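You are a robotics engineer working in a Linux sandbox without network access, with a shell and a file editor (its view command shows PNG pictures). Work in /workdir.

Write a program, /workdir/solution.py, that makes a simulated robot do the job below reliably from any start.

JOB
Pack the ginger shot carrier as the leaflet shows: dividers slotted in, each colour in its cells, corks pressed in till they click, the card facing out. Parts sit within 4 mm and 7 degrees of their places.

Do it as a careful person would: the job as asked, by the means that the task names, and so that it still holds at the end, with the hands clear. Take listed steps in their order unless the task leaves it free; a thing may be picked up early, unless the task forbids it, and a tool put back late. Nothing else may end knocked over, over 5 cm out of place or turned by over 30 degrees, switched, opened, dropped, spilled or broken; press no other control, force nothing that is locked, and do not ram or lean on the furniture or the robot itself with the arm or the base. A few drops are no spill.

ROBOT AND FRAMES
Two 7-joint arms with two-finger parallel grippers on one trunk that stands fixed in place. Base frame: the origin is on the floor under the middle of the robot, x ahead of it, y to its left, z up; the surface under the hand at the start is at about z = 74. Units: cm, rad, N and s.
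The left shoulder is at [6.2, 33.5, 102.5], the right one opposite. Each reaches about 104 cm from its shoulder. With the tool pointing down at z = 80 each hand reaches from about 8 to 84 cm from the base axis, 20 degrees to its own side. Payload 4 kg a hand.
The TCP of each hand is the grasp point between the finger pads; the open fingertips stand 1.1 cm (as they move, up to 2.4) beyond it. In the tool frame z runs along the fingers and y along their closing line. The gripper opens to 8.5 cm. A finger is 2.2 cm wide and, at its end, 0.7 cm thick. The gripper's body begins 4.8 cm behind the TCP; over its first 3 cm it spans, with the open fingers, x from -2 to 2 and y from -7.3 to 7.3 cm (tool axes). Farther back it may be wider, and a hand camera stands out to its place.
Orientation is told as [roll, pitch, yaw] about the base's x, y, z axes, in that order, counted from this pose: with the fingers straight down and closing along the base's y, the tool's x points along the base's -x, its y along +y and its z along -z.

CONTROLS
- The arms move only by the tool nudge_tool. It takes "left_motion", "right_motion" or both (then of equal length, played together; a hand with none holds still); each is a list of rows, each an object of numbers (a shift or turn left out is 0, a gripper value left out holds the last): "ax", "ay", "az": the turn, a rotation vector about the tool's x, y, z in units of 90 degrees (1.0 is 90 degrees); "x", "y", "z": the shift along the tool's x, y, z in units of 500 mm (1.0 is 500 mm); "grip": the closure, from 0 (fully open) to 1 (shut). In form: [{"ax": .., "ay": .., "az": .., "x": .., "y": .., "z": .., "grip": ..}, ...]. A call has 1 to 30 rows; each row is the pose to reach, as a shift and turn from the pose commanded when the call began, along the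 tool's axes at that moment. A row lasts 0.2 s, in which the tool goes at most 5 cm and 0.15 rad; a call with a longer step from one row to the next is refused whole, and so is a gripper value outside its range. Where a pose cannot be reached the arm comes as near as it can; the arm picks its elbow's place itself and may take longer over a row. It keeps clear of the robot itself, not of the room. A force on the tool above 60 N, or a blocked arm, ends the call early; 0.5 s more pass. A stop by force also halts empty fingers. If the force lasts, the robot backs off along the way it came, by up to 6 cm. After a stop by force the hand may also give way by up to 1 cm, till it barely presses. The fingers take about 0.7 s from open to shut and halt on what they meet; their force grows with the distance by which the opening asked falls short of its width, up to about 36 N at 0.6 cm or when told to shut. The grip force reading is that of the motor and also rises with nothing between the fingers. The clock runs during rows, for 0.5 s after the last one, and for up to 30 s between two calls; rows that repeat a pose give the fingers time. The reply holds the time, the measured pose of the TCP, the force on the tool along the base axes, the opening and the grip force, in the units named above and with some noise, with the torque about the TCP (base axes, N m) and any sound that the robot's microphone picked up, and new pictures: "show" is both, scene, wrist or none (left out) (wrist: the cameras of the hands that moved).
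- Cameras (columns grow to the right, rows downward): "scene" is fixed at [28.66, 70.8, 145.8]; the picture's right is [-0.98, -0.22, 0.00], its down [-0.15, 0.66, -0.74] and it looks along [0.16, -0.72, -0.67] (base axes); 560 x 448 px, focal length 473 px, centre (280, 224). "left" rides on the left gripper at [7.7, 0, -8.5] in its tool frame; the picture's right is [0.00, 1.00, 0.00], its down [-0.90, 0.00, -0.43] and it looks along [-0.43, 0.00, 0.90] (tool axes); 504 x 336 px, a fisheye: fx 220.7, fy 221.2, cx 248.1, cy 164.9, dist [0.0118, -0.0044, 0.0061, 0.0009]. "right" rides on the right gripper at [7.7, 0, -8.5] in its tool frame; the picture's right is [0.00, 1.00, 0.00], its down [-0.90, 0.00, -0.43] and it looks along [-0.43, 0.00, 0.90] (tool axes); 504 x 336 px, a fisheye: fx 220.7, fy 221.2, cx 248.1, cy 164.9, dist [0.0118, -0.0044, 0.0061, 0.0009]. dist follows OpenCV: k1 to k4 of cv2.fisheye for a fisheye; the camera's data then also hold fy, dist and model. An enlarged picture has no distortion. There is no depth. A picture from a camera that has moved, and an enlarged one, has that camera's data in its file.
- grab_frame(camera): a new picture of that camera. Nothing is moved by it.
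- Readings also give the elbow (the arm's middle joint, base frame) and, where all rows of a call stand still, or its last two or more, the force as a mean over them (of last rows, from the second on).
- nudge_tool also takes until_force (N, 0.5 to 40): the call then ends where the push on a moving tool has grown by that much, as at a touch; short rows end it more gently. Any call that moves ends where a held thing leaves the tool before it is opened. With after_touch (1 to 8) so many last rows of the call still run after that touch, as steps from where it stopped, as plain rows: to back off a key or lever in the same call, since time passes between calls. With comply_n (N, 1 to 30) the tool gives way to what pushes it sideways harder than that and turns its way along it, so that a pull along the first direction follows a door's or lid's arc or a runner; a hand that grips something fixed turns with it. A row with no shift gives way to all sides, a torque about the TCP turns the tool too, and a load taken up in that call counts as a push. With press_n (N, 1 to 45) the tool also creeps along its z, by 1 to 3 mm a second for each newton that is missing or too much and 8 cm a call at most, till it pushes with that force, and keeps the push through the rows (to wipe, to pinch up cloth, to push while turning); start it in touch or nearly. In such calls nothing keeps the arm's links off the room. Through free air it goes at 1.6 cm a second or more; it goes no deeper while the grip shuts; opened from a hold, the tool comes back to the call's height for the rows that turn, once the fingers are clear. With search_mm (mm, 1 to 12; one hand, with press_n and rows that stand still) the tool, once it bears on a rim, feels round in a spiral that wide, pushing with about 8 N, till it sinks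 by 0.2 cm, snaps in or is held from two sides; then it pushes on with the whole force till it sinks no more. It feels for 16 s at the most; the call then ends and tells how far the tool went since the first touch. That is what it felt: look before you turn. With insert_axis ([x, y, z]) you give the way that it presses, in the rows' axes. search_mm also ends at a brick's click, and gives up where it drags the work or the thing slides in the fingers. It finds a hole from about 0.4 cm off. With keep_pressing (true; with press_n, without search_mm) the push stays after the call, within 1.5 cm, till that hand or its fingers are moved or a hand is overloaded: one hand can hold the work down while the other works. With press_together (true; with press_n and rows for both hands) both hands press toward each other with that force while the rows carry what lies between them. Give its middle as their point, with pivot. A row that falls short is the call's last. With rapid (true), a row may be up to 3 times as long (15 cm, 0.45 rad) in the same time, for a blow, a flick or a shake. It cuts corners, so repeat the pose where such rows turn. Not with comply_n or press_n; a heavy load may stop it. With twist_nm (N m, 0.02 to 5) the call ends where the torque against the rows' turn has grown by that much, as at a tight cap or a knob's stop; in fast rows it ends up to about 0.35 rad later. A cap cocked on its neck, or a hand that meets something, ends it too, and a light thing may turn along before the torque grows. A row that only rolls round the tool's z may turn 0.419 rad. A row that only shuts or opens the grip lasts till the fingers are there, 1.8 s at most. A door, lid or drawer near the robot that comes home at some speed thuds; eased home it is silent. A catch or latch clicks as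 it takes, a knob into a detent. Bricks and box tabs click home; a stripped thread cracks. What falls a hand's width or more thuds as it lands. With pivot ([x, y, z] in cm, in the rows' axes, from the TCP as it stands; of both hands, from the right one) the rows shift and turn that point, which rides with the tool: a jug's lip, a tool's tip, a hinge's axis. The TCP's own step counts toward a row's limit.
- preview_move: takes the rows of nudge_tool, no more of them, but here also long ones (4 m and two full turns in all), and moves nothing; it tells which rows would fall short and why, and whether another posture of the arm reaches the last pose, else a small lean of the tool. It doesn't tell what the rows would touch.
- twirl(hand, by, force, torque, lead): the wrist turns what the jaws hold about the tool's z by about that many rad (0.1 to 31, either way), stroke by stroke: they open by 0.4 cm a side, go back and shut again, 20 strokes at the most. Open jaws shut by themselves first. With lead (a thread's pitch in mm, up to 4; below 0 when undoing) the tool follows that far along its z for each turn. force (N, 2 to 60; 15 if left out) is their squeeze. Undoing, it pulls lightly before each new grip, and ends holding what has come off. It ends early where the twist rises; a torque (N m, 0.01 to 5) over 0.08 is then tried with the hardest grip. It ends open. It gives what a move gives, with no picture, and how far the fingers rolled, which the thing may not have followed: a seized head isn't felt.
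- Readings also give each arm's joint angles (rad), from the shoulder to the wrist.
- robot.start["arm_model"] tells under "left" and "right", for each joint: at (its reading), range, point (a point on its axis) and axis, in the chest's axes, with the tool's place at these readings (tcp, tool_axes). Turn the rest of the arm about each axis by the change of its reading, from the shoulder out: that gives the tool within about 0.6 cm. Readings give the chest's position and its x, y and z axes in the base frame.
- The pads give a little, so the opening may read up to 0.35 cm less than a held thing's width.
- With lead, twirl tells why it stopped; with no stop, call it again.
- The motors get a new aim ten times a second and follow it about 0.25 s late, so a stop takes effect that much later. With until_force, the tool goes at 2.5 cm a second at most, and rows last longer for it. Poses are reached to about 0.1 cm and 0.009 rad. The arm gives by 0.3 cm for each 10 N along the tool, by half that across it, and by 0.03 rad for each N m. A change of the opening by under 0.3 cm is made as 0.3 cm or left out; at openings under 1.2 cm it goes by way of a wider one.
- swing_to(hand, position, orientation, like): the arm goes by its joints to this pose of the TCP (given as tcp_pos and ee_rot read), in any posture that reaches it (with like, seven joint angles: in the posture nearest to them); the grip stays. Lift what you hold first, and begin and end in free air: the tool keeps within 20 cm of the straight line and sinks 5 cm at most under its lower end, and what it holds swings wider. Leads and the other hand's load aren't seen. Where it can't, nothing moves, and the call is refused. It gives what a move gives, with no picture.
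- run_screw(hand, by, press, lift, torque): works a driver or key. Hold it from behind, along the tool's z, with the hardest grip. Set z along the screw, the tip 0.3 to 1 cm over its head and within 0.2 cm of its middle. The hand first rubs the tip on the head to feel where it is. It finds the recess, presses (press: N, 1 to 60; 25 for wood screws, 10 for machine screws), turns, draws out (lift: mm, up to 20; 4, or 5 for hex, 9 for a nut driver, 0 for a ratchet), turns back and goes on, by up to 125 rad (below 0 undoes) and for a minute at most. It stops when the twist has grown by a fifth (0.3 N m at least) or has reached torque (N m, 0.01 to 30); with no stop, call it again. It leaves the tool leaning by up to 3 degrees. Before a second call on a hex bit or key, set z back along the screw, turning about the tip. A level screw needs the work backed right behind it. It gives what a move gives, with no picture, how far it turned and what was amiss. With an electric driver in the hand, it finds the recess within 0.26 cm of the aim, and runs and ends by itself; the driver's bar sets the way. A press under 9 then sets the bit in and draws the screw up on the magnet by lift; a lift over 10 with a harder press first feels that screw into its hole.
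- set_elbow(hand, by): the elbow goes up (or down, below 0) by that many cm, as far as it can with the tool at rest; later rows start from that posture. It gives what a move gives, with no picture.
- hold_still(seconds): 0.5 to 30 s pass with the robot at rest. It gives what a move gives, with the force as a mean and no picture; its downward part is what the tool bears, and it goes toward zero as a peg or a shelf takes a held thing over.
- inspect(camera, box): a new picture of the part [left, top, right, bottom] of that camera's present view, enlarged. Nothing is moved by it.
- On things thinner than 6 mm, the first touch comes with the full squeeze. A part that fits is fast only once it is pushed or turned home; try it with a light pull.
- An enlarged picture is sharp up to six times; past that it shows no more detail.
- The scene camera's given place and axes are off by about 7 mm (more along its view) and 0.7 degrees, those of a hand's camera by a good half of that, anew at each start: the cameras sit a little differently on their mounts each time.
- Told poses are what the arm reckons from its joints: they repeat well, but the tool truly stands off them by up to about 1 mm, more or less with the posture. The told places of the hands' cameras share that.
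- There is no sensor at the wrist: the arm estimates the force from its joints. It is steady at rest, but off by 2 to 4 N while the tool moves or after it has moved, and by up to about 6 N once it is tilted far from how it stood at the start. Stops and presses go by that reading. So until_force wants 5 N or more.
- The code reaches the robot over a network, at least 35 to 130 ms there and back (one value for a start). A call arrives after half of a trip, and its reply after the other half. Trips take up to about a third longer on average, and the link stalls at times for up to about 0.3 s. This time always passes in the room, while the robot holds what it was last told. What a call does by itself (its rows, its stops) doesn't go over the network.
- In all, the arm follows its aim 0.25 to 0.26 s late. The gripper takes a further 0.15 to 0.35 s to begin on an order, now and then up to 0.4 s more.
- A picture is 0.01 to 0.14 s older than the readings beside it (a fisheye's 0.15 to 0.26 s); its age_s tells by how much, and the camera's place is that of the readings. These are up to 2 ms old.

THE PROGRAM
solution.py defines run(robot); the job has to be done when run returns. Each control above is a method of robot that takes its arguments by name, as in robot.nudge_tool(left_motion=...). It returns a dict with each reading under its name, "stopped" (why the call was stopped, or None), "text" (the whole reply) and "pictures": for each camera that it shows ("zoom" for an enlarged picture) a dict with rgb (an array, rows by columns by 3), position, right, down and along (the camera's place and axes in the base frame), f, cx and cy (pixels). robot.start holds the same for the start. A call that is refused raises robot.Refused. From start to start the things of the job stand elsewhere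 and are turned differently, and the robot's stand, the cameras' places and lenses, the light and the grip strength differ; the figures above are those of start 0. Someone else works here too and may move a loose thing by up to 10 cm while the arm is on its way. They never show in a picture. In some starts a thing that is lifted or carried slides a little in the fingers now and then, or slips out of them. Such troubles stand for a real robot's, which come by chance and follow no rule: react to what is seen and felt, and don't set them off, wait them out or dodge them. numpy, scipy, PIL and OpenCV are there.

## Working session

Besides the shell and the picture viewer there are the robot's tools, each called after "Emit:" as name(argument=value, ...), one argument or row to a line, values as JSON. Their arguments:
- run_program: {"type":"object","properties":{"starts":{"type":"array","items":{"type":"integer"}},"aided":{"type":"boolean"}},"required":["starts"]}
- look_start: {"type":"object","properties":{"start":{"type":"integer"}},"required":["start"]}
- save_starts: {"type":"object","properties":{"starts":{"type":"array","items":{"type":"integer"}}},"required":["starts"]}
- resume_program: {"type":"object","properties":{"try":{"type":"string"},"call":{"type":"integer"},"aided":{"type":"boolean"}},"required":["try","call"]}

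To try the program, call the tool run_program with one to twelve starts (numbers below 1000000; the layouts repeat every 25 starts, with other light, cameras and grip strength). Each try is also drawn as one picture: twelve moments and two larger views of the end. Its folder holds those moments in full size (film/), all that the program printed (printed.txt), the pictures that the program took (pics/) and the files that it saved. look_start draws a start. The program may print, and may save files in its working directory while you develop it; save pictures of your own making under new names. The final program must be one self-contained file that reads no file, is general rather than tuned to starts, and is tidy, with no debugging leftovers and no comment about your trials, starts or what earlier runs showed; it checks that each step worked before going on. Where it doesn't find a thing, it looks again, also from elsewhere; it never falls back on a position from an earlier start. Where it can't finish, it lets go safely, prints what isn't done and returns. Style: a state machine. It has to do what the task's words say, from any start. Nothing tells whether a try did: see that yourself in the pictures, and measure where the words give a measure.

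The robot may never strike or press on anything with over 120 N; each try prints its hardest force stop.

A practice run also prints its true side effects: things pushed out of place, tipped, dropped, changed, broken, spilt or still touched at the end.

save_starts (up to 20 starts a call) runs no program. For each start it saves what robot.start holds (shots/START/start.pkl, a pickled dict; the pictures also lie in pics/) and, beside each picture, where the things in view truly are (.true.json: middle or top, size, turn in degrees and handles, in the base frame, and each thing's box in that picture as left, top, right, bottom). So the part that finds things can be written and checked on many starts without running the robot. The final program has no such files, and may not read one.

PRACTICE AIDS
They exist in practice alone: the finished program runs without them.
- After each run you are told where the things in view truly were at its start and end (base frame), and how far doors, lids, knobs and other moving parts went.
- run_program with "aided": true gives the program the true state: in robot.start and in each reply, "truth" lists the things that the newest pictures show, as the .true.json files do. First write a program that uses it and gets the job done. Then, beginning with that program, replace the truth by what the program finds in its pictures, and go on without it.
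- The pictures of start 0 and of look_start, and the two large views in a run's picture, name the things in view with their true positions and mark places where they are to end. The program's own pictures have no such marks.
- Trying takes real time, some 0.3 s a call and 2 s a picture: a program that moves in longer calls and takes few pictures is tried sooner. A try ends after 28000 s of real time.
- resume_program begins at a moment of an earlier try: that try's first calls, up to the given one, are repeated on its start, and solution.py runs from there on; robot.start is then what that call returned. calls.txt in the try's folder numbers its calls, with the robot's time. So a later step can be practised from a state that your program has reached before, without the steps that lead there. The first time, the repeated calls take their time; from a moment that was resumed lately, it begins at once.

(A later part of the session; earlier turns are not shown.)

```bash
cd /workdir; wc -l dev/src/*.py; cat dev/build.sh; cat dev/src/a_geometry.py dev/src/b_shapes.py
```

```text
  143 dev/src/a_geometry.py
  143 dev/src/b_shapes.py
  183 dev/src/c_arm.py
  215 dev/src/d_vision.py
  196 dev/src/e_scene.py
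  278 dev/src/f_plan.py
  504 dev/src/g_job.py
 1662 total
#!/bin/bash
# [STOP_AT=n] [RESUME=runs/x/snapN.pkl] build.sh [extra dev file]  -> dev build with tracing
cd /workdir && cat dev/src/*.py dev/rec.py > solution.py && echo "STOP_AT=${STOP_AT:-99}" >> solution.py && echo "RESUME='$([ -n "$RESUME" ] && base64 -w0 $RESUME)'" >> solution.py && echo "BASE='$RESUME'" >> solution.py && cat dev/trace.py "$@" >> solution.py && python3 -c "import ast;ast.parse(open('solution.py').read())" && wc -l solution.py
"""Pack the ginger shot carrier: dividers, bottles, corks, card, in the leaflet's order.

The file has five layers: geometry, the parts' shapes, the arms, vision, planning.
The state machine `Packer` at the end drives them. Lengths are in cm, angles in rad.
"""
import enum
import itertools
import re
from dataclasses import dataclass, field, replace

import cv2
import numpy as np
from scipy import ndimage
from scipy.spatial.transform import Rotation

# ---------------------------------------------------------------------------- geometry

X, Y, Z = np.eye(3)
FINGERS_DOWN = np.diag([-1.0, 1.0, -1.0])


def unit(vectors):
    return vectors / (np.linalg.norm(vectors, axis=-1, keepdims=True) + 1e-12)


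def wrap(angle):
    return (angle + np.pi) % (2 * np.pi) - np.pi


def turn(rotation_vector):
    return cv2.Rodrigues(np.asarray(rotation_vector, float))[0]


def turn_vector(matrix):
    return Rotation.from_matrix(matrix).as_rotvec()


class Frame:
    """A rigid placement: called on points in its own axes, it gives them in the outer ones."""

    def __init__(self, p=(0, 0, 0), R=np.eye(3)):
        self.p, self.R = np.array(p, float), R

    def __call__(self, points):
        return np.asarray(points, float) @ self.R.T + self.p

    def __matmul__(self, other):
        return Frame(self(other.p), self.R @ other.R)

    def inverse(self):
        return Frame(-self.p @ self.R, self.R.T)

    def shifted(self, shift):
        return Frame(self.p + shift, self.R)

    @property
    def yaw(self):
        return np.arctan2(-self.R[0, 1], self.R[1, 1])

    @property
    def tilt(self):
        return np.arccos(np.clip(self.R[2, 2], -1, 1))


def placed(p, yaw=0.0, tilt=0.0):
    """The frame at p whose z leans by `tilt` toward the direction `yaw`."""
    return Frame(p, turn(yaw * Z) @ turn(tilt * Y))


def tool_frame(pose):
    """The frame of a hand's pose [x, y, z, roll, pitch, yaw]."""
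    return Frame(pose[:3], turn(pose[5] * Z) @ turn(pose[4] * Y) @ turn(pose[3] * X) @ FINGERS_DOWN)


def tool_pose(frame, near_yaw=0.0):
    """The pose of a hand's frame, with the yaw wound to lie nearest to `near_yaw`."""
    roll, pitch, yaw = Rotation.from_matrix(frame.R @ FINGERS_DOWN).as_euler("xyz")
    return np.r_[frame.p, roll, pitch, near_yaw + wrap(yaw - near_yaw)]


def moved(pose, shift):
    return pose + np.r_[shift, 0, 0, 0]


def steps(start, goal, stride=4.8, swing=0.14):
    """Evenly spaced poses from start (left out) to goal."""
    change = goal - start
    count = max(np.linalg.norm(change[:3]) / stride, np.linalg.norm(change[3:]) / swing, 1)
    return np.linspace(start, goal, int(np.ceil(count)) + 1)[1:]


@dataclass
class Solid:
    """A box, or a cylinder about its z, with the given half sizes."""
    frame: Frame
    half: np.ndarray
    round: bool = False

    def within(self, outer):
        return Solid(outer @ self.frame, self.half, self.round)

    @property
    def corners(self):
        return self.frame(np.array(list(itertools.product((-1, 1), repeat=3))) * self.half)

    def distance(self, points):
        local = np.abs((points - self.frame.p) @ self.frame.R)
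        if self.round:
            excess = np.c_[np.hypot(local[:, 0], local[:, 1]), local[:, 2]] - self.half[1:]
        else:
            excess = local - self.half
        return np.linalg.norm(np.maximum(excess, 0), axis=1) + np.minimum(excess.max(1), 0)

    def hides(self, points, eye, skin=0.03):
        """Which of the points lie behind this solid, seen from the eye."""
        start = (points - self.frame.p) @ self.frame.R
        ray = (eye - points) @ self.frame.R + 1e-9
        half = self.half - skin
        low, high = (-half - start) / ray, (half - start) / ray
        enter, leave = np.minimum(low, high).max(1), np.maximum(low, high).min(1)
        if self.round:
            square = (ray[:, :2] ** 2).sum(1)
            middle = -(ray[:, :2] * start[:, :2]).sum(1) / square
            spare = middle ** 2 - ((start[:, :2] ** 2).sum(1) - half[0] ** 2) / square
            reach = np.sqrt(np.maximum(spare, 0))
            enter, leave = np.maximum(enter, middle - reach), np.minimum(leave, middle + reach)
        return (enter < leave) & (leave > 0) & (enter < 1)


def box(xs, ys, zs):
    spans = np.array([xs, ys, zs], float)
    return Solid(Frame(spans.mean(1)), np.abs(spans[:, 1] - spans[:, 0]) / 2)


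def cylinder(radius, low, high):
    return Solid(Frame((0, 0, (low + high) / 2)), np.array([radius, radius, (high - low) / 2]), True)


def rod(start, end, radius):
    along = unit(end - start)
    frame = placed((start + end) / 2, np.arctan2(along[1], along[0]), np.arccos(along[2]))
    return Solid(frame, np.array([radius, radius, np.linalg.norm(end - start) / 2 + radius]), True)


# ---------------------------------------------------------------------------- shapes
# Every shape has its origin in the middle of its foot, with z up. A plate's length runs
# along its y. The crate's axes are those of the whole kit: its card holder faces -x.

SIGNS = (-1, 1)
CRATE_X, CRATE_Y, CRATE_TOP, CRATE_FLOOR = 5.75, 8.3, 5.6, 0.6
INNER_X, INNER_Y, SLOT_DEPTH, SLOT_HALF = 4.85, 7.4, 0.4, 0.33
CELL, SHORT_HEIGHT = 5.1, 6.2
HOLDER_X, HOLDER_FRONT, HOLDER_Y, HOLDER_LEDGE, HOLDER_TOP = -5.91, -6.35, 3.85, 2.0, 4.67
BOARD = box((-19, 19), (-41, 41), (-1, 0))
TABLE = box((-22, 48), (-60, 60), (-6, -1))
RACK = box((12.7, 16.3), (-39.7, -10.8), (0, 1.6))
STANDS = [box((x - 0.9, x + 0.9), (y - half, y + half), (0, 1.3))
          for x, y, half in ((5, 19, 3.05), (5, 33, 3.05), (14, 26, 5.1), (14.5, 0, 2.5))]
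BOTTLE_HEIGHT, BOTTLE_RADIUS, NECK_RADIUS = 9.2, 1.9, 1.25
PLUG_LENGTH, PLUG_RADIUS, CORK_HEIGHT, CAP_RADIUS = 1.2, 0.8, 2.6, 1.39


@dataclass(eq=False)
class Shape:
    name: str
    solids: list                                  # what it fills
    hulls: list                                   # point sets whose outlines show; the first is tinted
    edges: list = field(default_factory=list)     # lines that show where they aren't hidden
    tint: tuple = (0, 0, 0)                       # weights of log R, G, B that set it off from wood
    vivid: float = 0.45                           # how far its outline is told by that tint alone


def rings(*profile, count=40):
    angles = np.linspace(0, 2 * np.pi, count, endpoint=False)
    return np.array([(r * np.cos(a), r * np.sin(a), z) for r, z in profile for a in angles])


def loop(points):
    return list(zip(points, np.roll(points, -1, axis=0)))


def plate_shape(name, thickness, side, tint, inner=()):
    """A plate whose outline is `side`, (y, z) from foot to top, and its mirror image."""
    outline = list(side) + [(-y, z) for y, z in reversed(side)]
    faces = [np.array([(s * thickness / 2, y, z) for y, z in outline]) for s in SIGNS]
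    edges = loop(faces[0]) + loop(faces[1]) + list(zip(*faces))
    edges += [np.array([(s * thickness / 2, *a), (s * thickness / 2, *b)]) for a, b in inner for s in SIGNS]
    solids = []
    for low, high in zip(side, side[1:]):
        tiers = np.linspace(low, high, 2 + int(abs(high[0] - low[0])))
        for (y0, z0), (y1, z1) in zip(tiers, tiers[1:]):
            solids.append(box((-thickness / 2, thickness / 2), (-min(y0, y1), min(y0, y1)), (z0, z1)))
    return Shape(name, solids, [np.vstack(faces)], edges, tint, 0.9)


def crate_shape():
    def corners(x, y, z):
        return np.array([(x, y, z), (-x, y, z), (-x, -y, z), (x, -y, z)])

    top, back_x, back_y = CRATE_TOP, INNER_X + SLOT_DEPTH, INNER_Y + SLOT_DEPTH
    rim, foot = corners(CRATE_X, CRATE_Y, top), corners(CRATE_X, CRATE_Y, 0)
    edges = loop(rim)
    solids = [box((-CRATE_X, CRATE_X), (-CRATE_Y, CRATE_Y), (0, CRATE_FLOOR)),
              box((HOLDER_FRONT, -CRATE_X), (-HOLDER_Y, HOLDER_Y), (HOLDER_LEDGE - 0.4, HOLDER_LEDGE))]
    cuts_y = [-INNER_Y] + [s * CELL / 2 + t * SLOT_HALF for s in SIGNS for t in SIGNS] + [INNER_Y]
    cuts_x = [-INNER_X, -SLOT_HALF, SLOT_HALF, INNER_X]
    for s in SIGNS:
        solids += [box((s * back_x, s * CRATE_X), (-CRATE_Y, CRATE_Y), (0, top)),
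                   box((-CRATE_X, CRATE_X), (s * back_y, s * CRATE_Y), (0, top)),
                   box((HOLDER_FRONT, -CRATE_X), (s * (HOLDER_Y - 0.4), s * HOLDER_Y), (HOLDER_LEDGE, HOLDER_TOP))]
        for a, b in zip(cuts_y[::2], cuts_y[1::2]):
            solids.append(box((s * INNER_X, s * CRATE_X), (a, b), (0, top)))
            edges.append(((s * INNER_X, a, top), (s * INNER_X, b, top)))
        for a, b in zip(cuts_x[::2], cuts_x[1::2]):
            solids.append(box((a, b), (s * INNER_Y, s * CRATE_Y), (0, top)))
            edges.append(((a, s * INNER_Y, top), (b, s * INNER_Y, top)))
        edges += [((s * back_x, a, top), (s * back_x, b, top)) for a, b in zip(cuts_y[1::2], cuts_y[2::2])]
        edges.append(((-SLOT_HALF, s * back_y, top), (SLOT_HALF, s * back_y, top)))
        for y in cuts_y[1:-1]:
            edges += [((s * INNER_X, y, top), end) for end in ((s * INNER_X, y, 1), (s * back_x, y, top))]
        for x in cuts_x[1:-1]:
            edges += [((x, s * INNER_Y, top), end) for end in ((x, s * INNER_Y, 1), (x, s * back_y, top))]
    return Shape("crate", solids, [np.vstack([rim, foot])], edges)


def bottle_shape(name, tint):
    solids = [cylinder(BOTTLE_RADIUS, 0, 5.9), cylinder(1.6, 5.9, 6.9), cylinder(NECK_RADIUS, 6.9, BOTTLE_HEIGHT)]
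    hulls = [rings((1.72, 0), (BOTTLE_RADIUS, 0.2), (BOTTLE_RADIUS, 5.85), (NECK_RADIUS, 7.5)),
             rings((NECK_RADIUS, 7.5), (NECK_RADIUS, BOTTLE_HEIGHT))]
    return Shape(name, solids, hulls, loop(rings((0.94, BOTTLE_HEIGHT), count=24)), tint)


GREEN = (-1, 0.8, 0.2)
CRATE = crate_shape()
SHORT = plate_shape("short divider", 0.5, [(5.1, 0), (5.175, 0.1), (5.175, 6.03), (5.0, SHORT_HEIGHT)], GREEN,
                    [((s * 0.34, 3.1), (s * 0.34, 5.7)) for s in SIGNS])
HANDLE = plate_shape("handle divider", 0.5, [(7.65, 0), (7.725, 0.1), (7.725, 6.6), (5.1, 12.05), (4.45, 12.45)],
                     GREEN, [((-2.6, z), (2.6, z)) for z in (9.2, 11.0)])
CARD = plate_shape("card", 0.2, [(3.3, 0), (3.3, 5.2)], (0, 0, 0), [((-3.3, 4.2), (3.3, 4.2))])
GINGER = bottle_shape("ginger bottle", (-0.5, 1.5, -1))
TURMERIC = bottle_shape("turmeric bottle", (0.3, 0.7, -1))
BEETROOT = bottle_shape("beetroot bottle", (0.7, -1.7, 0.7))
CORK = Shape("cork", [cylinder(CAP_RADIUS, PLUG_LENGTH, CORK_HEIGHT - 0.1), cylinder(PLUG_RADIUS, 0, PLUG_LENGTH)],
             [rings((CAP_RADIUS, PLUG_LENGTH), (CAP_RADIUS, 2.47), (1.255, CORK_HEIGHT)),
              rings((0.68, 0), (PLUG_RADIUS, 0.2), (PLUG_RADIUS, PLUG_LENGTH))],
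             loop(rings((1.255, CORK_HEIGHT), count=24)), (-0.5, -0.7, 0.4))
LEAFLET_LEAN = np.array([np.sin(0.52), 0, np.cos(0.52)])
LEAFLET_CORNERS = np.array([s * 21 * Y + k * 29.7 * LEAFLET_LEAN for s in SIGNS for k in (0, 1)])
LEAFLET = Shape("leaflet", [Solid(placed(14.85 * LEAFLET_LEAN + 0.2 * X, tilt=0.52), np.array([0.3, 21, 14.85])),
                            box((3, 19), (-21, 21), (0, 5)), box((8, 19), (-21, 21), (0, 14))],
                [LEAFLET_CORNERS], tint=(-0.5, 0, 1))
FITTINGS = Shape("stands", STANDS, [stand.corners for stand in STANDS])
BOTTLES = (GINGER, TURMERIC, BEETROOT)
PLATES = (SHORT, HANDLE, CARD)


@dataclass(eq=False)
class Part:
    shape: Shape
    frame: Frame
    match: float = 0.0       # the share of its lines that the pictures bore out
    evidence: float = 0.0    # how many of their points were borne out, less a toll for each
    studied: bool = True     # False while it is only a guess from afar

    @property
    def solids(self):
        return [solid.within(self.frame) for solid in self.shape.solids]

    @property
    def middle(self):
        return self.frame(self.shape.hulls[0].mean(0))

    @property
    def lowest(self):
        return self.frame(np.vstack(self.shape.hulls))[:, 2].min()

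    @property
    def radius(self):
        points = np.vstack(self.shape.hulls)
        return np.linalg.norm(points - self.shape.hulls[0].mean(0), axis=1).max()


def fingertip(opening):
    """How far the fingertips stand beyond the grasp point."""
    return np.sqrt(5.75 ** 2 - (opening / 2 - 0.55) ** 2) - 3.3
```

```bash
cd /workdir; cat dev/src/c_arm.py dev/src/d_vision.py
```

```text
# ---------------------------------------------------------------------------- arms

WIDEST = 8.5
PARK_POSE = np.array([40.0, 47.0, 108.0, 0.0, 0.0, np.pi / 2])   # of the left hand
PARK_POSTURE = [-0.35, 0.2, 0.0, 1.5, 0.0, 1.45, 1.9]
MIRROR = np.array([1, -1, 1, -1, 1, -1])


class Chain:
    """An arm's joints, to foresee where its links go and whether it reaches."""

    def __init__(self, model, chest):
        self.zero = np.array(model["at"])
        self.limits = np.array(model["range"])
        self.axes = np.array(model["axis"]) @ chest.R.T
        self.points = chest(model["point"])
        self.tool = chest @ Frame(model["tcp"], np.array(model["tool_axes"]).T)
        self.skew = np.array([np.cross(np.eye(3), axis) for axis in unit(self.axes)])
        self.skew_squared = self.skew @ self.skew

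    def forward(self, joints):
        """The tool's frame, and each joint's axis and a point on it."""
        change = (joints - self.zero)[:, None, None]
        turns = np.eye(3) + np.sin(change) * self.skew + (1 - np.cos(change)) * self.skew_squared
        axes, points = np.empty((7, 3)), np.empty((7, 3))
        R, p = np.eye(3), np.zeros(3)
        for i in range(7):
            axes[i], points[i] = R @ self.axes[i], R @ self.points[i] + p
            R = R @ turns[i]
            p = points[i] - R @ self.points[i]
        return Frame(R @ self.tool.p + p, R @ self.tool.R), axes, points

    def track(self, joints, goal, margin=0.06):
        """The joints after the least change that brings the tool to a nearby frame, or None."""
        for _ in range(6):
            tool, axes, points = self.forward(joints)
            error = np.r_[(goal.p - tool.p) / 100, np.cross(tool.R.T, goal.R.T).sum(0) / 2]
            if np.abs(error).max() < 2e-3:
                inside = (joints > self.limits[:, 0] + margin) & (joints < self.limits[:, 1] - margin)
                return joints if inside.all() and joints[3] > 0.45 else None
            jacobian = np.r_[np.cross(axes, tool.p - points).T / 100, axes.T]
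            joints = joints + jacobian.T @ np.linalg.solve(jacobian @ jacobian.T + 1e-5 * np.eye(6), error)
        return None


class Arm:
    """One arm with its gripper and camera. Its poses are in the base frame, less `offset`."""

    def __init__(self, robot, side, readings):
        self.robot, self.side, self.readings = robot, side, readings
        chest = Frame(readings["chest position"], np.array(readings["chest axes"]).T)
        self.chain = Chain(readings["arm_model"][side], chest)
        self.mirror = np.ones(6) if side == "left" else MIRROR
        self.offset = np.zeros(3)          # how far this arm's readings stand off the other's
        self.mount_error = Frame()         # the camera's true place, in its told axes
        self.aim = self.measured()         # the pose last commanded
        self.clicked = False               # whether a click was heard since this was cleared
        picture = readings["pictures"][side]
        self.lens = picture["f"], np.array([picture["cx"], picture["cy"]])
        self.picture_size = np.array(picture["rgb"].shape[1::-1])
        self.mount = tool_frame(self.aim).inverse() @ camera_frame(picture)

    def read(self, name):
        return np.array(self.readings[f"{self.side}_{name}"], float)

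    def measured(self, near_yaw=0.0):
        pose = np.r_[self.read("tcp_pos") - self.offset, self.read("ee_rot")]
        pose[5] = near_yaw + wrap(pose[5] - near_yaw)
        return pose

    @property
    def pose(self):
        return self.measured(self.aim[5])

    @property
    def frame(self):
        return tool_frame(self.pose)

    @property
    def joints(self):
        return self.read("joint angles")

    @property
    def opening(self):
        return float(self.read("opening"))

    def call(self, control, **arguments):
        reply = getattr(self.robot, control)(**arguments)
        self.readings.update(reply)
        self.clicked |= bool(re.search("heard:.*(snap|click)", reply["text"]))
        return reply

    def rows(self, poses, opening=None):
        """Poses as rows: shifts and turns from the aim, along the tool's axes."""
        back = tool_frame(self.aim).inverse()
        rows = []
        for pose in poses:
            step = back @ tool_frame(pose)
            values = np.r_[step.p / 50, turn_vector(step.R) / (np.pi / 2)]
            rows.append(dict(zip(("x", "y", "z", "ax", "ay", "az"), values.tolist())))
            if opening is not None:
                rows[-1]["grip"] = float(np.clip(1 - opening / WIDEST, 0, 1))
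        return {f"{self.side}_motion": rows}

    def move(self, *goals, stride=4.8, opening=None, settle=False, **guards):
        """Go through the goals in straight lines. Gives why the move ended early, or None."""
        poses, start = [], self.aim
        for goal in goals:
            poses += [start] * bool(poses) + list(steps(start, goal, stride))
            start = goal
        poses += [start] * 2 * settle
        while poses:
            count = sum(1 for _ in itertools.takewhile(
                lambda pose: np.linalg.norm(pose[3:] - self.aim[3:]) < 3.0, poses[:30]))
            batch, poses = poses[:count], poses[count:]
            reply = self.call("nudge_tool", **self.rows(batch, opening), **guards)
            self.aim = self.measured((self.aim[5] + batch[-1][5]) / 2)
            if reply["stopped"] or "out of reach" in reply["text"]:
                return reply["stopped"] or "out of reach"
            # In free air the arm stands within half a motor step of its aim.
            slack = np.inf if guards else np.repeat([0.06, 0.005], 3)
            self.aim = np.clip(batch[-1], self.aim - slack, self.aim + slack)
        return None

    def home_in(self, goal, point, tolerance):
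        """Bring a point that rides on the tool to where the goal puts it, finer than a motor step.

        The motors stop within half a step of their aim, each time a little differently. So an
        axis that is off backs away and comes again, while the others are left as they stand.
        """
        wanted = tool_frame(goal)(point)
        stop = self.move(goal, settle=True)
        for _ in range(10):
            error = np.r_[wanted - self.frame(point), 0, 0, goal[5] - self.pose[5]]
            off = np.abs(error) > (tolerance, tolerance, 0.15, 1, 1, tolerance / 9)
            if stop or not off.any():
                break
            pose = self.pose + error * off
            stop = self.move(pose + off * (-0.2, -0.2, 0.2, 0, 0, 0.02), pose, settle=True)
        return stop

    def grip(self, opening):
        """Drive the fingers to an opening and wait till they are there."""
        return self.call("nudge_tool", **self.rows([self.aim], opening))

    def press(self, force):
        """Push along the fingers for a while."""
        self.call("nudge_tool", **self.rows([self.aim] * 8), press_n=force)
        self.aim = self.pose

    def reset_posture(self):
        """Swing to the parking pose with the elbow up and the wrist unwound."""
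        pose = PARK_POSE * self.mirror
        try:
            self.call("swing_to", hand=self.side, position=pose[:3].tolist(),
                      orientation=pose[3:].tolist(), like=PARK_POSTURE)
        except self.robot.Refused:
            return False
        self.aim = self.measured(pose[5])
        return True

    def sight_pose(self, target, distance, yaw, pitch=0.0, roll=0.0):
        """The pose from which the camera sees the target just ahead of the fingertips."""
        pose = np.array([0, 0, 0, roll, pitch, yaw])
        eye = np.asarray(target) - distance * tool_frame(pose).R @ unit(np.array([-0.22, 0, 1]))
        return moved(pose, eye - tool_frame(pose)(self.mount.p))

    def look(self, target, radius):
        """An enlarged picture of the ball of that radius round the target."""
        local = (self.frame @ self.mount @ self.mount_error).inverse()(target)
        focal, centre = self.lens
        middle = centre + focal * np.arccos(unit(local)[2]) * unit(local[:2])
        half = np.clip(focal * np.arctan(radius / np.linalg.norm(local)), 42, self.picture_size[1] / 2)
        middle = np.clip(middle, half, self.picture_size - half)
        corners = np.r_[middle - half, middle + half].round().astype(int).tolist()
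        reply = self.robot.inspect(camera=self.side, box=corners)
        return View(reply["pictures"]["zoom"], self)


def camera_frame(picture):
    return Frame(picture["position"], np.array([picture["right"], picture["down"], picture["along"]]).T)


# ---------------------------------------------------------------------------- vision

class View:
    """An enlarged picture from a hand's camera. It follows later changes of the calibration."""

    def __init__(self, picture, arm):
        self.arm, self.tool = arm, arm.frame
        # Moves go by the hand's reading, so the camera's place is reckoned from that reading too.
        axes = camera_frame(picture).R
        self.told = Frame(self.tool.p + axes @ arm.mount.R.T @ arm.mount.p, axes)
        self.focal, self.centre = picture["f"], np.array([picture["cx"], picture["cy"]]) - 0.5
        self.size = np.array(picture["rgb"].shape[1::-1])
        self.log_rgb = np.log(picture["rgb"].astype(np.float32) + 12)
        self.blurred = {}
        tip, half = fingertip(arm.opening), arm.opening / 2
        self.fingers = [box((-6, 2.2), (-7.5, 7.5), (-9, -4.6))]
        for s in SIGNS:
            self.fingers += [box((-1.25, 1.25), (s * (half - 0.08), s * (half + 1.6)), (tip - 3.9, tip + 0.15)),
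                             box((-2.1, 2.1), (s * (half + 0.1), s * (half + 4.5)), (-5, tip - 3.2))]

    @property
    def eye(self):
        return self.told @ self.arm.mount_error

    def project(self, points):
        local = self.eye.inverse()(points)
        return self.centre + self.focal * local[..., :2] / np.maximum(local[..., 2:], 0.1)

    def scale(self, point):
        """Pixels to the cm at a point."""
        return self.focal / max(self.eye.inverse()(point)[2], 0.1)

    def shows(self, points, solids=(), border=3):
        """Which points lie in the picture, and behind neither the fingers nor the solids."""
        pixels, eye, tool = self.project(points), self.eye.p, self.tool
        seen = ((pixels > border) & (pixels < self.size - border)).all(-1)
        for solid in [finger.within(tool) for finger in self.fingers] + list(solids):
            seen[seen] = ~solid.hides(points[seen], eye)
        return seen

    def tint_image(self, tint, known, blur):
        """How much of a tint each pixel has; NaN on the fingers and the known parts."""
        image = cv2.GaussianBlur(self.log_rgb @ unit(np.float32(tint)), (0, 0), min(blur, 10))
        hulls = [self.tool(finger.corners) for finger in self.fingers[1:]]
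        for points in hulls + [part.frame(hull) for part in known for hull in part.shape.hulls]:
            if self.eye.inverse()(points)[:, 2].min() > 0.5:
                cv2.fillConvexPoly(image, cv2.convexHull(self.project(points).astype(np.int32)), np.nan)
        return image

    def sample(self, pixels, blur=1.0):
        """Log R, G, B at an array of pixels (rows, columns, 2), after a blur of about that width."""
        level = max(0, round(np.log2(blur / 0.8)))
        if level not in self.blurred:
            self.blurred[level] = cv2.GaussianBlur(self.log_rgb, (0, 0), 0.8 * 2 ** level)
        return cv2.remap(self.blurred[level], pixels.astype(np.float32), None, cv2.INTER_LINEAR,
                         borderMode=cv2.BORDER_REPLICATE)


def along_lines(starts, ends, spacing):
    """Points spread along lines, and the lines' directions there. The spacing may differ by axis."""
    counts = np.linalg.norm((ends - starts) / spacing, axis=1)
    reached = np.r_[0, np.cumsum(counts)]
    at = np.arange(0.5, reached[-1])
    line = np.searchsorted(reached, at) - 1
    return starts[line] + (ends - starts)[line] * ((at - reached[line]) / counts[line])[:, None], unit(ends - starts)[line]


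def outline(part, view, blockers):
    """A part's visible lines as points, pixels, normals and whether its tint lies inside them."""
    shape, spacing = part.shape, np.full(3, min(part.radius / 12, 16 / view.scale(part.middle)))
    if shape in PLATES:
        spacing[0] = shape.hulls[0].max(0)[0] / 3
    rims = [hull[cv2.convexHull(view.project(part.frame(hull)).astype(np.float32), returnPoints=False)[:, 0]]
            for hull in shape.hulls]
    lines = [along_lines(rim, np.roll(rim, -1, axis=0), spacing) for rim in rims]
    if len(shape.edges):
        points, directions = along_lines(*np.swapaxes(shape.edges, 0, 1), spacing)
        corners = view.project(part.frame(rims[0]))
        sides = unit(np.roll(corners, -1, axis=0) - corners)[:, ::-1] * (1, -1)
        apart = np.abs((view.project(part.frame(points)) @ sides.T - (corners * sides).sum(1)).max(1)) > 2
        lines.append((points[apart], directions[apart]))
    points, directions = map(np.vstack, zip(*lines))
    points, directions = part.frame(points), directions @ part.frame.R.T
    tinted = (np.arange(len(points)) < len(lines[0][0])) & any(shape.tint)
    seen = view.shows(points, blockers + ([] if shape in BOTTLES else part.solids))
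    points, directions = points[seen], directions[seen]
    pixels = view.project(points)
    tangents = unit(view.project(points + 0.01 * directions) - pixels)
    return points, pixels, np.c_[tangents[:, 1], -tangents[:, 0]], tinted[seen]


def find_edges(view, pixels, normals, tinted, shape, reaches, blur):
    """Along each normal, how far off its edge lies (pixels) and how strong it is.

    The outline is first slid as a whole, each point by up to its reach, onto the best fitting edges.
    Where a point has a tint, edges with that tint on their inner side count more.
    """
    reach, step = reaches.max(), blur * 0.75
    count = int(1.4 * reach / step) + 4
    offsets = step * np.arange(-count, count + 1)
    lines = pixels[:, None] + offsets[:, None] * normals[:, None]
    aside = 2 * blur * normals[:, None, ::-1] * (1, -1)
    profile = sum(view.sample(lines + k * aside, blur) for k in (-1, 0, 1)) / 3
    rise = profile[:, :-4] - profile[:, 4:]
    slope = np.linalg.norm(rise, axis=2)
    toward_tint = (1 - shape.vivid) * slope + shape.vivid * rise @ unit(np.array(shape.tint))
    slope[tinted] = 1.8 * np.maximum(toward_tint, 0)[tinted]
    offsets, rows, reaches = offsets[2:-2], np.arange(len(pixels)), reaches[:, None]

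    grid = np.linspace(-1, 1, 17)
    slides = reach * np.array([(a, b) for a in grid for b in grid if a * a + b * b <= 1])
    shifts = np.clip(normals @ slides.T, -reaches, reaches)
    table = ndimage.maximum_filter1d(slope / (slope + 0.15), 1 + 2 * int(reach / 12 / step + 0.5), axis=1)
    scores = table[rows[:, None], np.rint((shifts - offsets[0]) / step).astype(int)].mean(0)
    expected = shifts[:, [np.argmax(scores * (1 - 0.1 * (slides ** 2).sum(1) / reach ** 2))]]

    inner = slope[:, 1:-1]
    peaks = (inner >= slope[:, :-2]) & (inner > slope[:, 2:])
    nearness = np.exp(-((offsets[1:-1] - expected) / np.maximum(reaches / 2.5, 2 * blur)) ** 2)
    best = np.argmax(peaks * inner / (inner + 0.1) * nearness, axis=1) + 1
    before, peak, after = (slope[rows, best + k] for k in (-1, 0, 1))
    vertex = np.clip((after - before) / (2 * peak - before - after + 1e-9) / 2, -0.5, 0.5)
    return offsets[best] + step * vertex, peak * peaks[rows, best - 1]


def fit(part, views, spread, reach=0.5, others=(), about=None, calibrate=False, finest=0.1):
    """The part moved onto the edges that the views show, and how well it then matches.

    `spread` is how far its guess may be off: three shifts and three turns, along and about the
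    axes of the frame `about` (else the base's, through its middle). The search for edges narrows
    from `reach` to `finest`. With `calibrate` the mounting of the views' camera is fitted too.
    """
    part = replace(part)
    variance = np.r_[spread, np.repeat([0.5, 0.01] if calibrate else [1e-6, 1e-6], 3)] ** 2
    blockers = [[solid for other in others if in_the_way(other, part, view) for solid in other.solids]
                for view in views]
    total = np.zeros(12)
    for reach in [*np.geomspace(reach, finest, 2 + int(2 * np.log(reach / finest))), finest]:
        pivot = about or Frame(part.middle)
        slopes, gaps, weights, widths = [np.zeros((0, 12))], [[]], [[]], [[]]
        for view, solids in zip(views, blockers):
            points, pixels, normals, tinted = outline(part, view, solids)
            if len(points) < 3:
                continue
            eye, scale = view.eye, view.scale(part.middle)
            local = eye.inverse()(points)
            pull = np.c_[normals, -(normals * local[:, :2]).sum(1) / local[:, 2]] * view.focal / local[:, 2:]
            push = pull @ eye.R.T
            slopes.append(np.c_[push @ pivot.R, np.cross(points - pivot.p, push) @ pivot.R,
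                                -pull, -np.cross(local, pull)])
            doubt = 3 * np.sqrt(slopes[-1] ** 2 @ variance)
            reaches = np.maximum(np.clip(doubt, finest * scale, reach * scale), 2.5)
            gap, contrast = find_edges(view, pixels, normals, tinted, part.shape, reaches, max(0.8, scale / 50))
            gaps.append(gap)
            weights.append(contrast ** 2 / (contrast ** 2 + 0.06 ** 2))
            widths.append(reaches / 4)
        slopes, gaps, weights, widths = map(np.concatenate, (slopes, gaps, weights, widths))
        change = np.zeros(12)
        for softness in (4, 2, 1.5, 1.5):
            misses = (gaps - slopes @ change) / widths
            trust = weights / (1 + (misses / softness) ** 2) ** 2 / widths ** 2 / 4
            change = np.linalg.solve(slopes.T * trust @ slopes + np.diag(1 / variance),
                                     slopes.T * trust @ gaps - total / variance)
        total += change
        part.frame = pivot @ Frame(change[:3], turn(change[3:6])) @ pivot.inverse() @ part.frame
        borne_out = (weights / (1 + (misses / 1.5) ** 4)).sum()
        part.match, part.evidence = borne_out / (len(weights) + 5), borne_out - 0.35 * len(weights)
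        if calibrate:
            arm = views[0].arm
            arm.mount_error = arm.mount_error @ Frame(change[6:9], turn(change[9:]))
    return part


def in_the_way(other, part, view):
    """Whether another part may hide some of this one in a view."""
    if other.shape is FITTINGS:
        return part.shape in PLATES
    ray, to_other = view.eye.p - part.middle, other.middle - part.middle
    nearest = ray * np.clip(to_other @ ray / (ray @ ray), 0, 1)
    return np.linalg.norm(to_other - nearest) < other.radius + part.radius


def scan(views, spots, inner, outer, tint, known=(), blur=0.3):
    """For each spot and pair of offsets, how much more tint the views show at the inner one.

    Known parts and the fingers are left out. Gives the mean over the views and their number.
    """
    total, count = np.zeros((2, len(spots), len(outer)))
    for view in views:
        near = np.flatnonzero((np.abs(view.project(spots) / view.size - 0.5) < 0.55 + np.abs(outer).max() / 30).all(1))
        if not len(near):
            continue
        image = view.tint_image(tint, known, blur * view.scale(spots[near].mean(0)))
        for some in np.array_split(near, 1 + len(near) // 20000):
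            inside, outside = (cv2.remap(image, view.project(spots[some, None] + offsets).astype(np.float32), None,
                                         cv2.INTER_NEAREST, borderValue=np.nan) for offsets in (inner, outer))
            contrast = np.clip(inside - outside, -0.3, 0.5)
            total[some] += np.nan_to_num(contrast)
            count[some] += np.isfinite(contrast)
    return total / (count + 0.5), count


def ground_grid(xs, ys, step):
    return np.array([(x, y, 0) for x in np.arange(*xs, step) for y in np.arange(*ys, step)])


def peaks(spots, scores, least, apart):
    """The best spots, from the highest score down to `least`, at least `apart` from each other."""
    scores = scores.copy()
    while scores.max(initial=-np.inf) > least:
        best = np.argmax(scores)
        yield best
        scores[np.linalg.norm((spots - spots[best])[:, :2], axis=1) < apart] = -np.inf
```

```bash
cd /workdir; cat dev/src/e_scene.py
```

```text
# ---------------------------------------------------------------------------- scene

STOCK = {SHORT: 2, HANDLE: 1, CARD: 1, GINGER: 2, TURMERIC: 2, BEETROOT: 2, CORK: 6}
SURE = {SHORT: 0.5, HANDLE: 0.45, CARD: 0.45, GINGER: 0.35, TURMERIC: 0.35, BEETROOT: 0.35, CORK: 0.55}
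CORK_ON_RIMS = 1.06                                # a cork's tilt on the rims of its cap and plug
FLAT = [1, 1, 0.01, 1e-3, 1e-3, 0.1]               # spreads for `fit`: a part on a known level
FREE = [1, 1, 0.3, 0.1, 0.1, 0.3]                  # a part that may lean


def find_crate(views, table_height):
    """The crate: a reddish block on the pale board, borne out by its edges."""
    spots = ground_grid((28, 72), (-30, 30), 1.0) + (table_height + 1) * Z
    sides = np.array([(a, b, 0) for a in (-1, 0, 1) for b in (-1, 0, 1) if a or b])
    inner, outer = sides * (CRATE_X - 1.5, CRATE_Y - 1.5, 0) + 3 * Z, sides * (CRATE_X + 3, CRATE_Y + 3, 0) + 3 * Z
    guesses = []
    for yaw in np.linspace(-0.6, 0.6, 13):
        spin = turn(yaw * Z)
        scores = scan(views, spots, inner @ spin.T, outer @ spin.T, (1, -1, -0.3))[0].clip(max=0.25).mean(1)
        guesses += [(scores[i], spots[i], yaw) for i in itertools.islice(peaks(spots, scores, 0.03, 3), 2)]
    guesses.sort(key=lambda guess: -guess[0])
    fits = [fit(Part(CRATE, placed(spot, yaw)), views, [2, 2, 1, 1e-4, 1e-4, 0.2], 2.0, finest=0.4)
            for _, spot, yaw in guesses[:8]]
    return max((part for part in fits if part.match > 0.5), key=lambda part: part.match, default=None)


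def hue_of(bottle, views):
    """The hue of a bottle's most colourful spots, in degrees."""
    points = bottle.frame(rings((0.6, 5.0), (0.6, 6.0), (0.6, 7.0), count=6))
    samples = np.vstack([view.sample(view.project(points)[None], 1.5)[0][view.shows(points)] for view in views])
    samples = samples[np.argsort(np.ptp(samples, axis=1))[len(samples) // 2:]]
    red, green, blue = np.exp(samples.T)
    hue = np.degrees(np.median(np.arctan2(np.sqrt(3) * (green - blue), 2 * red - green - blue)))
    return hue


def colour_of(bottle, views):
    hue = hue_of(bottle, views)
    return GINGER if hue > 39.5 else TURMERIC if hue > 18 else BEETROOT


class Scene:
    """What is known of the bench: the kit, the leaflet, and the loose and the packed parts."""

    def __init__(self, crate):
        self.origin = crate.frame      # of the board, in whose middle the crate stands at first
        self.crate, self.leaflet = crate, None
        self.loose, self.packed = [], []

    def parts(self, without=None):
        """Everything that may hide something from a camera."""
        parts = [self.crate, self.leaflet, Part(FITTINGS, self.origin), *self.loose, *self.packed]
        return [part for part in parts if part not in (None, without)]

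    def solids(self, without=None):
        """Everything that a hand must keep off, with the wall and what lies past the table's ends."""
        room = [TABLE, BOARD, RACK, box((48, 60), (-120, 120), (-1, 150))]
        room += [box((-22, 48), (s * 64, s * 120), (-1, 26)) for s in SIGNS]
        return ([solid.within(self.origin) for solid in room]
                + [solid for part in self.parts(without) for solid in part.solids])

    def ground(self, points):
        """The height of the table or the board under the points."""
        local = self.origin.inverse()(points)
        return self.origin.p[2] - (np.abs(local[..., :2]) > BOARD.half[:2]).any(-1)

    def missing(self, shape):
        return STOCK[shape] - sum(part.shape is shape for part in self.loose + self.packed)

    def views_of(self, part, views, count=4):
        """The views that show most of a part, largest first."""
        points = part.frame(part.shape.hulls[0][::3])
        others = [other for other in self.parts(part) if other.shape in (LEAFLET, HANDLE)]
        shares = [view.shows(points, [s for other in others for s in other.solids]).mean() for view in views]
        rated = [(share * view.scale(part.middle), view) for share, view in zip(shares, views) if share > 0.5]
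        return [view for _, view in sorted(rated, key=lambda pair: -pair[0])[:count]]

    def refit(self, part, views, spread=FLAT, reach=0.7, **options):
        return fit(part, views, spread, reach, self.parts(part), **options)

    def move_crate(self, frame):
        """Follow the crate, and all that is in it, to where it has been pushed."""
        change = placed(np.r_[frame.p[:2], self.origin.p[2]], frame.yaw) @ self.crate.frame.inverse()
        for part in [self.crate, *self.packed]:
            part.frame = change @ part.frame

    def find_leaflet(self, views):
        """The leaflet: a white sheet that leans back from the table."""
        spots = self.origin(ground_grid((16, 42), (-30, 30), 1.0) - Z)
        across, up = np.linspace(-19, 19, 7)[:, None] * Y, np.array([2, 5, 9])[:, None] * LEAFLET_LEAN
        inner = np.vstack([across + 0.8 * LEAFLET_LEAN, up + 20 * Y, up - 20 * Y])
        outer = np.vstack([across - 1.2 * X, up + 22.3 * Y, up - 22.3 * Y])
        guesses = []
        for yaw in self.origin.yaw + np.linspace(-0.5, 0.5, 17):
            spin = turn(yaw * Z)
            scores = scan(views, spots, inner @ spin.T, outer @ spin.T, LEAFLET.tint)[0].clip(max=0.25).mean(1)
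            guesses.append((scores.max(), Part(LEAFLET, placed(spots[scores.argmax()] + 0.4 * Z, yaw))))
        found = fit(max(guesses, key=lambda guess: guess[0])[1], views, [2, 2, 0.3, 1e-3, 0.05, 0.1], 1.5, finest=0.2)
        self.leaflet = found if found.match > 0.5 else self.leaflet

    def drop_absent(self, views):
        """Forget the loose parts that are no longer where they were."""
        for part in list(self.loose):
            near = self.views_of(part, views)
            if len(near) > 1:
                found = self.refit(part, near)
                part.frame, part.match = found.frame, found.match
                if found.match < SURE[part.shape]:
                    self.loose.remove(part)

    def take_stock(self, views, barren=()):
        """Find the parts that are missing, except near the barren spots."""
        self.find_plates(views)
        searches = [(TURMERIC, (GINGER, TURMERIC)), (BEETROOT, (BEETROOT,)), (CORK, (CORK,))]
        for lying, (model, kinds) in itertools.product((False, True), searches):
            if any(self.missing(kind) > 0 for kind in kinds):
                self.find_round(views, model, kinds, lying, barren)

    def is_free(self, part):
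        return all(np.linalg.norm(part.middle - other.middle) > 2.2 for other in self.loose + self.packed)

    def find_plates(self, views):
        """Look in each stand for the dividers and the card."""
        for stand in STANDS:
            foot = self.origin @ Frame(stand.frame.p * (1, 1, 0))
            guesses = [Part(shape, foot) for shape in PLATES if self.missing(shape) > 0]
            fits = [self.refit(guess, near, reach=0.5) for guess in guesses
                    if self.is_free(guess) and (near := self.views_of(guess, views))]
            best = max(fits, key=lambda part: part.match, default=None)
            if best and best.match > SURE[best.shape]:
                self.loose.append(best)

    def find_round(self, views, model, kinds, lying, barren):
        """Find missing bottles or corks: blobs of the model's tint that its outline fits."""
        heights, radii = ((1.9, 1.1), (1.0, 2.2)) if model is CORK else ((2.0,) if lying else (6.0,), (0.5, 3.2))
        spots = self.origin(ground_grid((-22, 38), (-60, 60), 0.5))
        for spot in barren:
            spots = spots[np.linalg.norm((spots - spot)[:, :2], axis=1) > 3]
        spots[:, 2] = self.ground(spots)
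        scores = np.max([np.sort(scan(views, spots, *(rings((radius, height), count=8) for radius in radii),
                                      model.tint, self.parts())[0], axis=1)[:, 2] for height in heights], axis=0)
        for blob in itertools.islice(peaks(spots, scores, 0.05, 2.0), 10 if lying else 24):
            part = self.identify(model, spots[blob], views, lying)
            if part and part.shape in kinds and self.missing(part.shape) > 0:
                self.loose.append(part)
            if all(self.missing(kind) <= 0 for kind in kinds):
                return

    def rough_fits(self, guesses, views, reach):
        """The guesses after sliding and turning on their level, the likeliest first."""
        fits = [self.refit(guess, views[:3], [1, 1, 1e-3, 1e-3, 1e-3, 0.3], reach, finest=0.3) for guess in guesses]
        return sorted(fits, key=lambda part: -part.evidence)

    def identify(self, model, spot, views, lying):
        """The bottle or cork that stands, or else lies, at a spot, if the views bear one out."""
        upright = resting(model, spot)
        views = self.views_of(upright, views)
        if len(views) < 2 or not self.is_free(upright):
            return None
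        guesses = [upright]
        if model is CORK:
            guesses.append(resting(model, spot, tilt=np.pi))
            if RACK.within(self.origin).distance(spot[None])[0] < 0.1:
                guesses.append(resting(model, spot + (2 * RACK.half[2] - PLUG_LENGTH) * Z))
        if lying:
            guesses += [resting(model, spot, yaw, tilt) for yaw in np.linspace(0, 2 * np.pi, 12, endpoint=False)
                        for tilt in ((np.pi / 2, CORK_ON_RIMS) if model is CORK else (np.pi / 2,))]
        rough = self.rough_fits(guesses, views, 0.9 if model is CORK else 2.0)
        if lying and model is not CORK:
            # The label splits a bottle's blob, so search along its axis, either way round.
            lead = next(part for part in rough if part.frame.tilt > 1)
            foot, axis, yaw = np.r_[lead.middle[:2], spot[2]], lead.frame.R[:, 2], lead.frame.yaw
            guesses = [resting(model, foot + shift * axis, yaw + flip, np.pi / 2)
                       for shift in (-3, -1.5, 0, 1.5, 3) for flip in (0, np.pi)]
            rough = sorted(rough + self.rough_fits(guesses, views, 1.0), key=lambda part: -part.evidence)
        fits = [self.refit(part, views, FREE, 0.4) for part in rough[:4]]
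        fits = [part for part, guess in zip(fits, rough) if abs(part.lowest - guess.lowest) < 0.45]
        best = max(fits, key=lambda part: part.evidence, default=None)
        if not best or best.match < SURE[model] + (0 if lying else 0.15) or not self.is_free(best):
            return None
        if not lying and best.frame.tilt > 0.12:
            return None
        if min(best.frame.tilt, np.pi - best.frame.tilt) < 0.12:
            level = placed(best.frame.p, tilt=np.pi * round(best.frame.tilt / np.pi))
            best = self.refit(replace(best, frame=level), views, [1, 1, 0.3, 1e-3, 1e-3, 1e-3], 0.2)
        best.shape = CORK if model is CORK else colour_of(best, views)
        best.studied = not lying
        return best


def resting(shape, spot, yaw=0.0, tilt=0.0, turned=None):
    """A part with its middle over a spot and its lowest point on it."""
    part = Part(shape, placed((0, 0, 0), yaw, tilt) if turned is None else Frame(R=turned))
    part.frame = part.frame.shifted(spot - np.r_[part.middle[:2], part.lowest])
    return part
```

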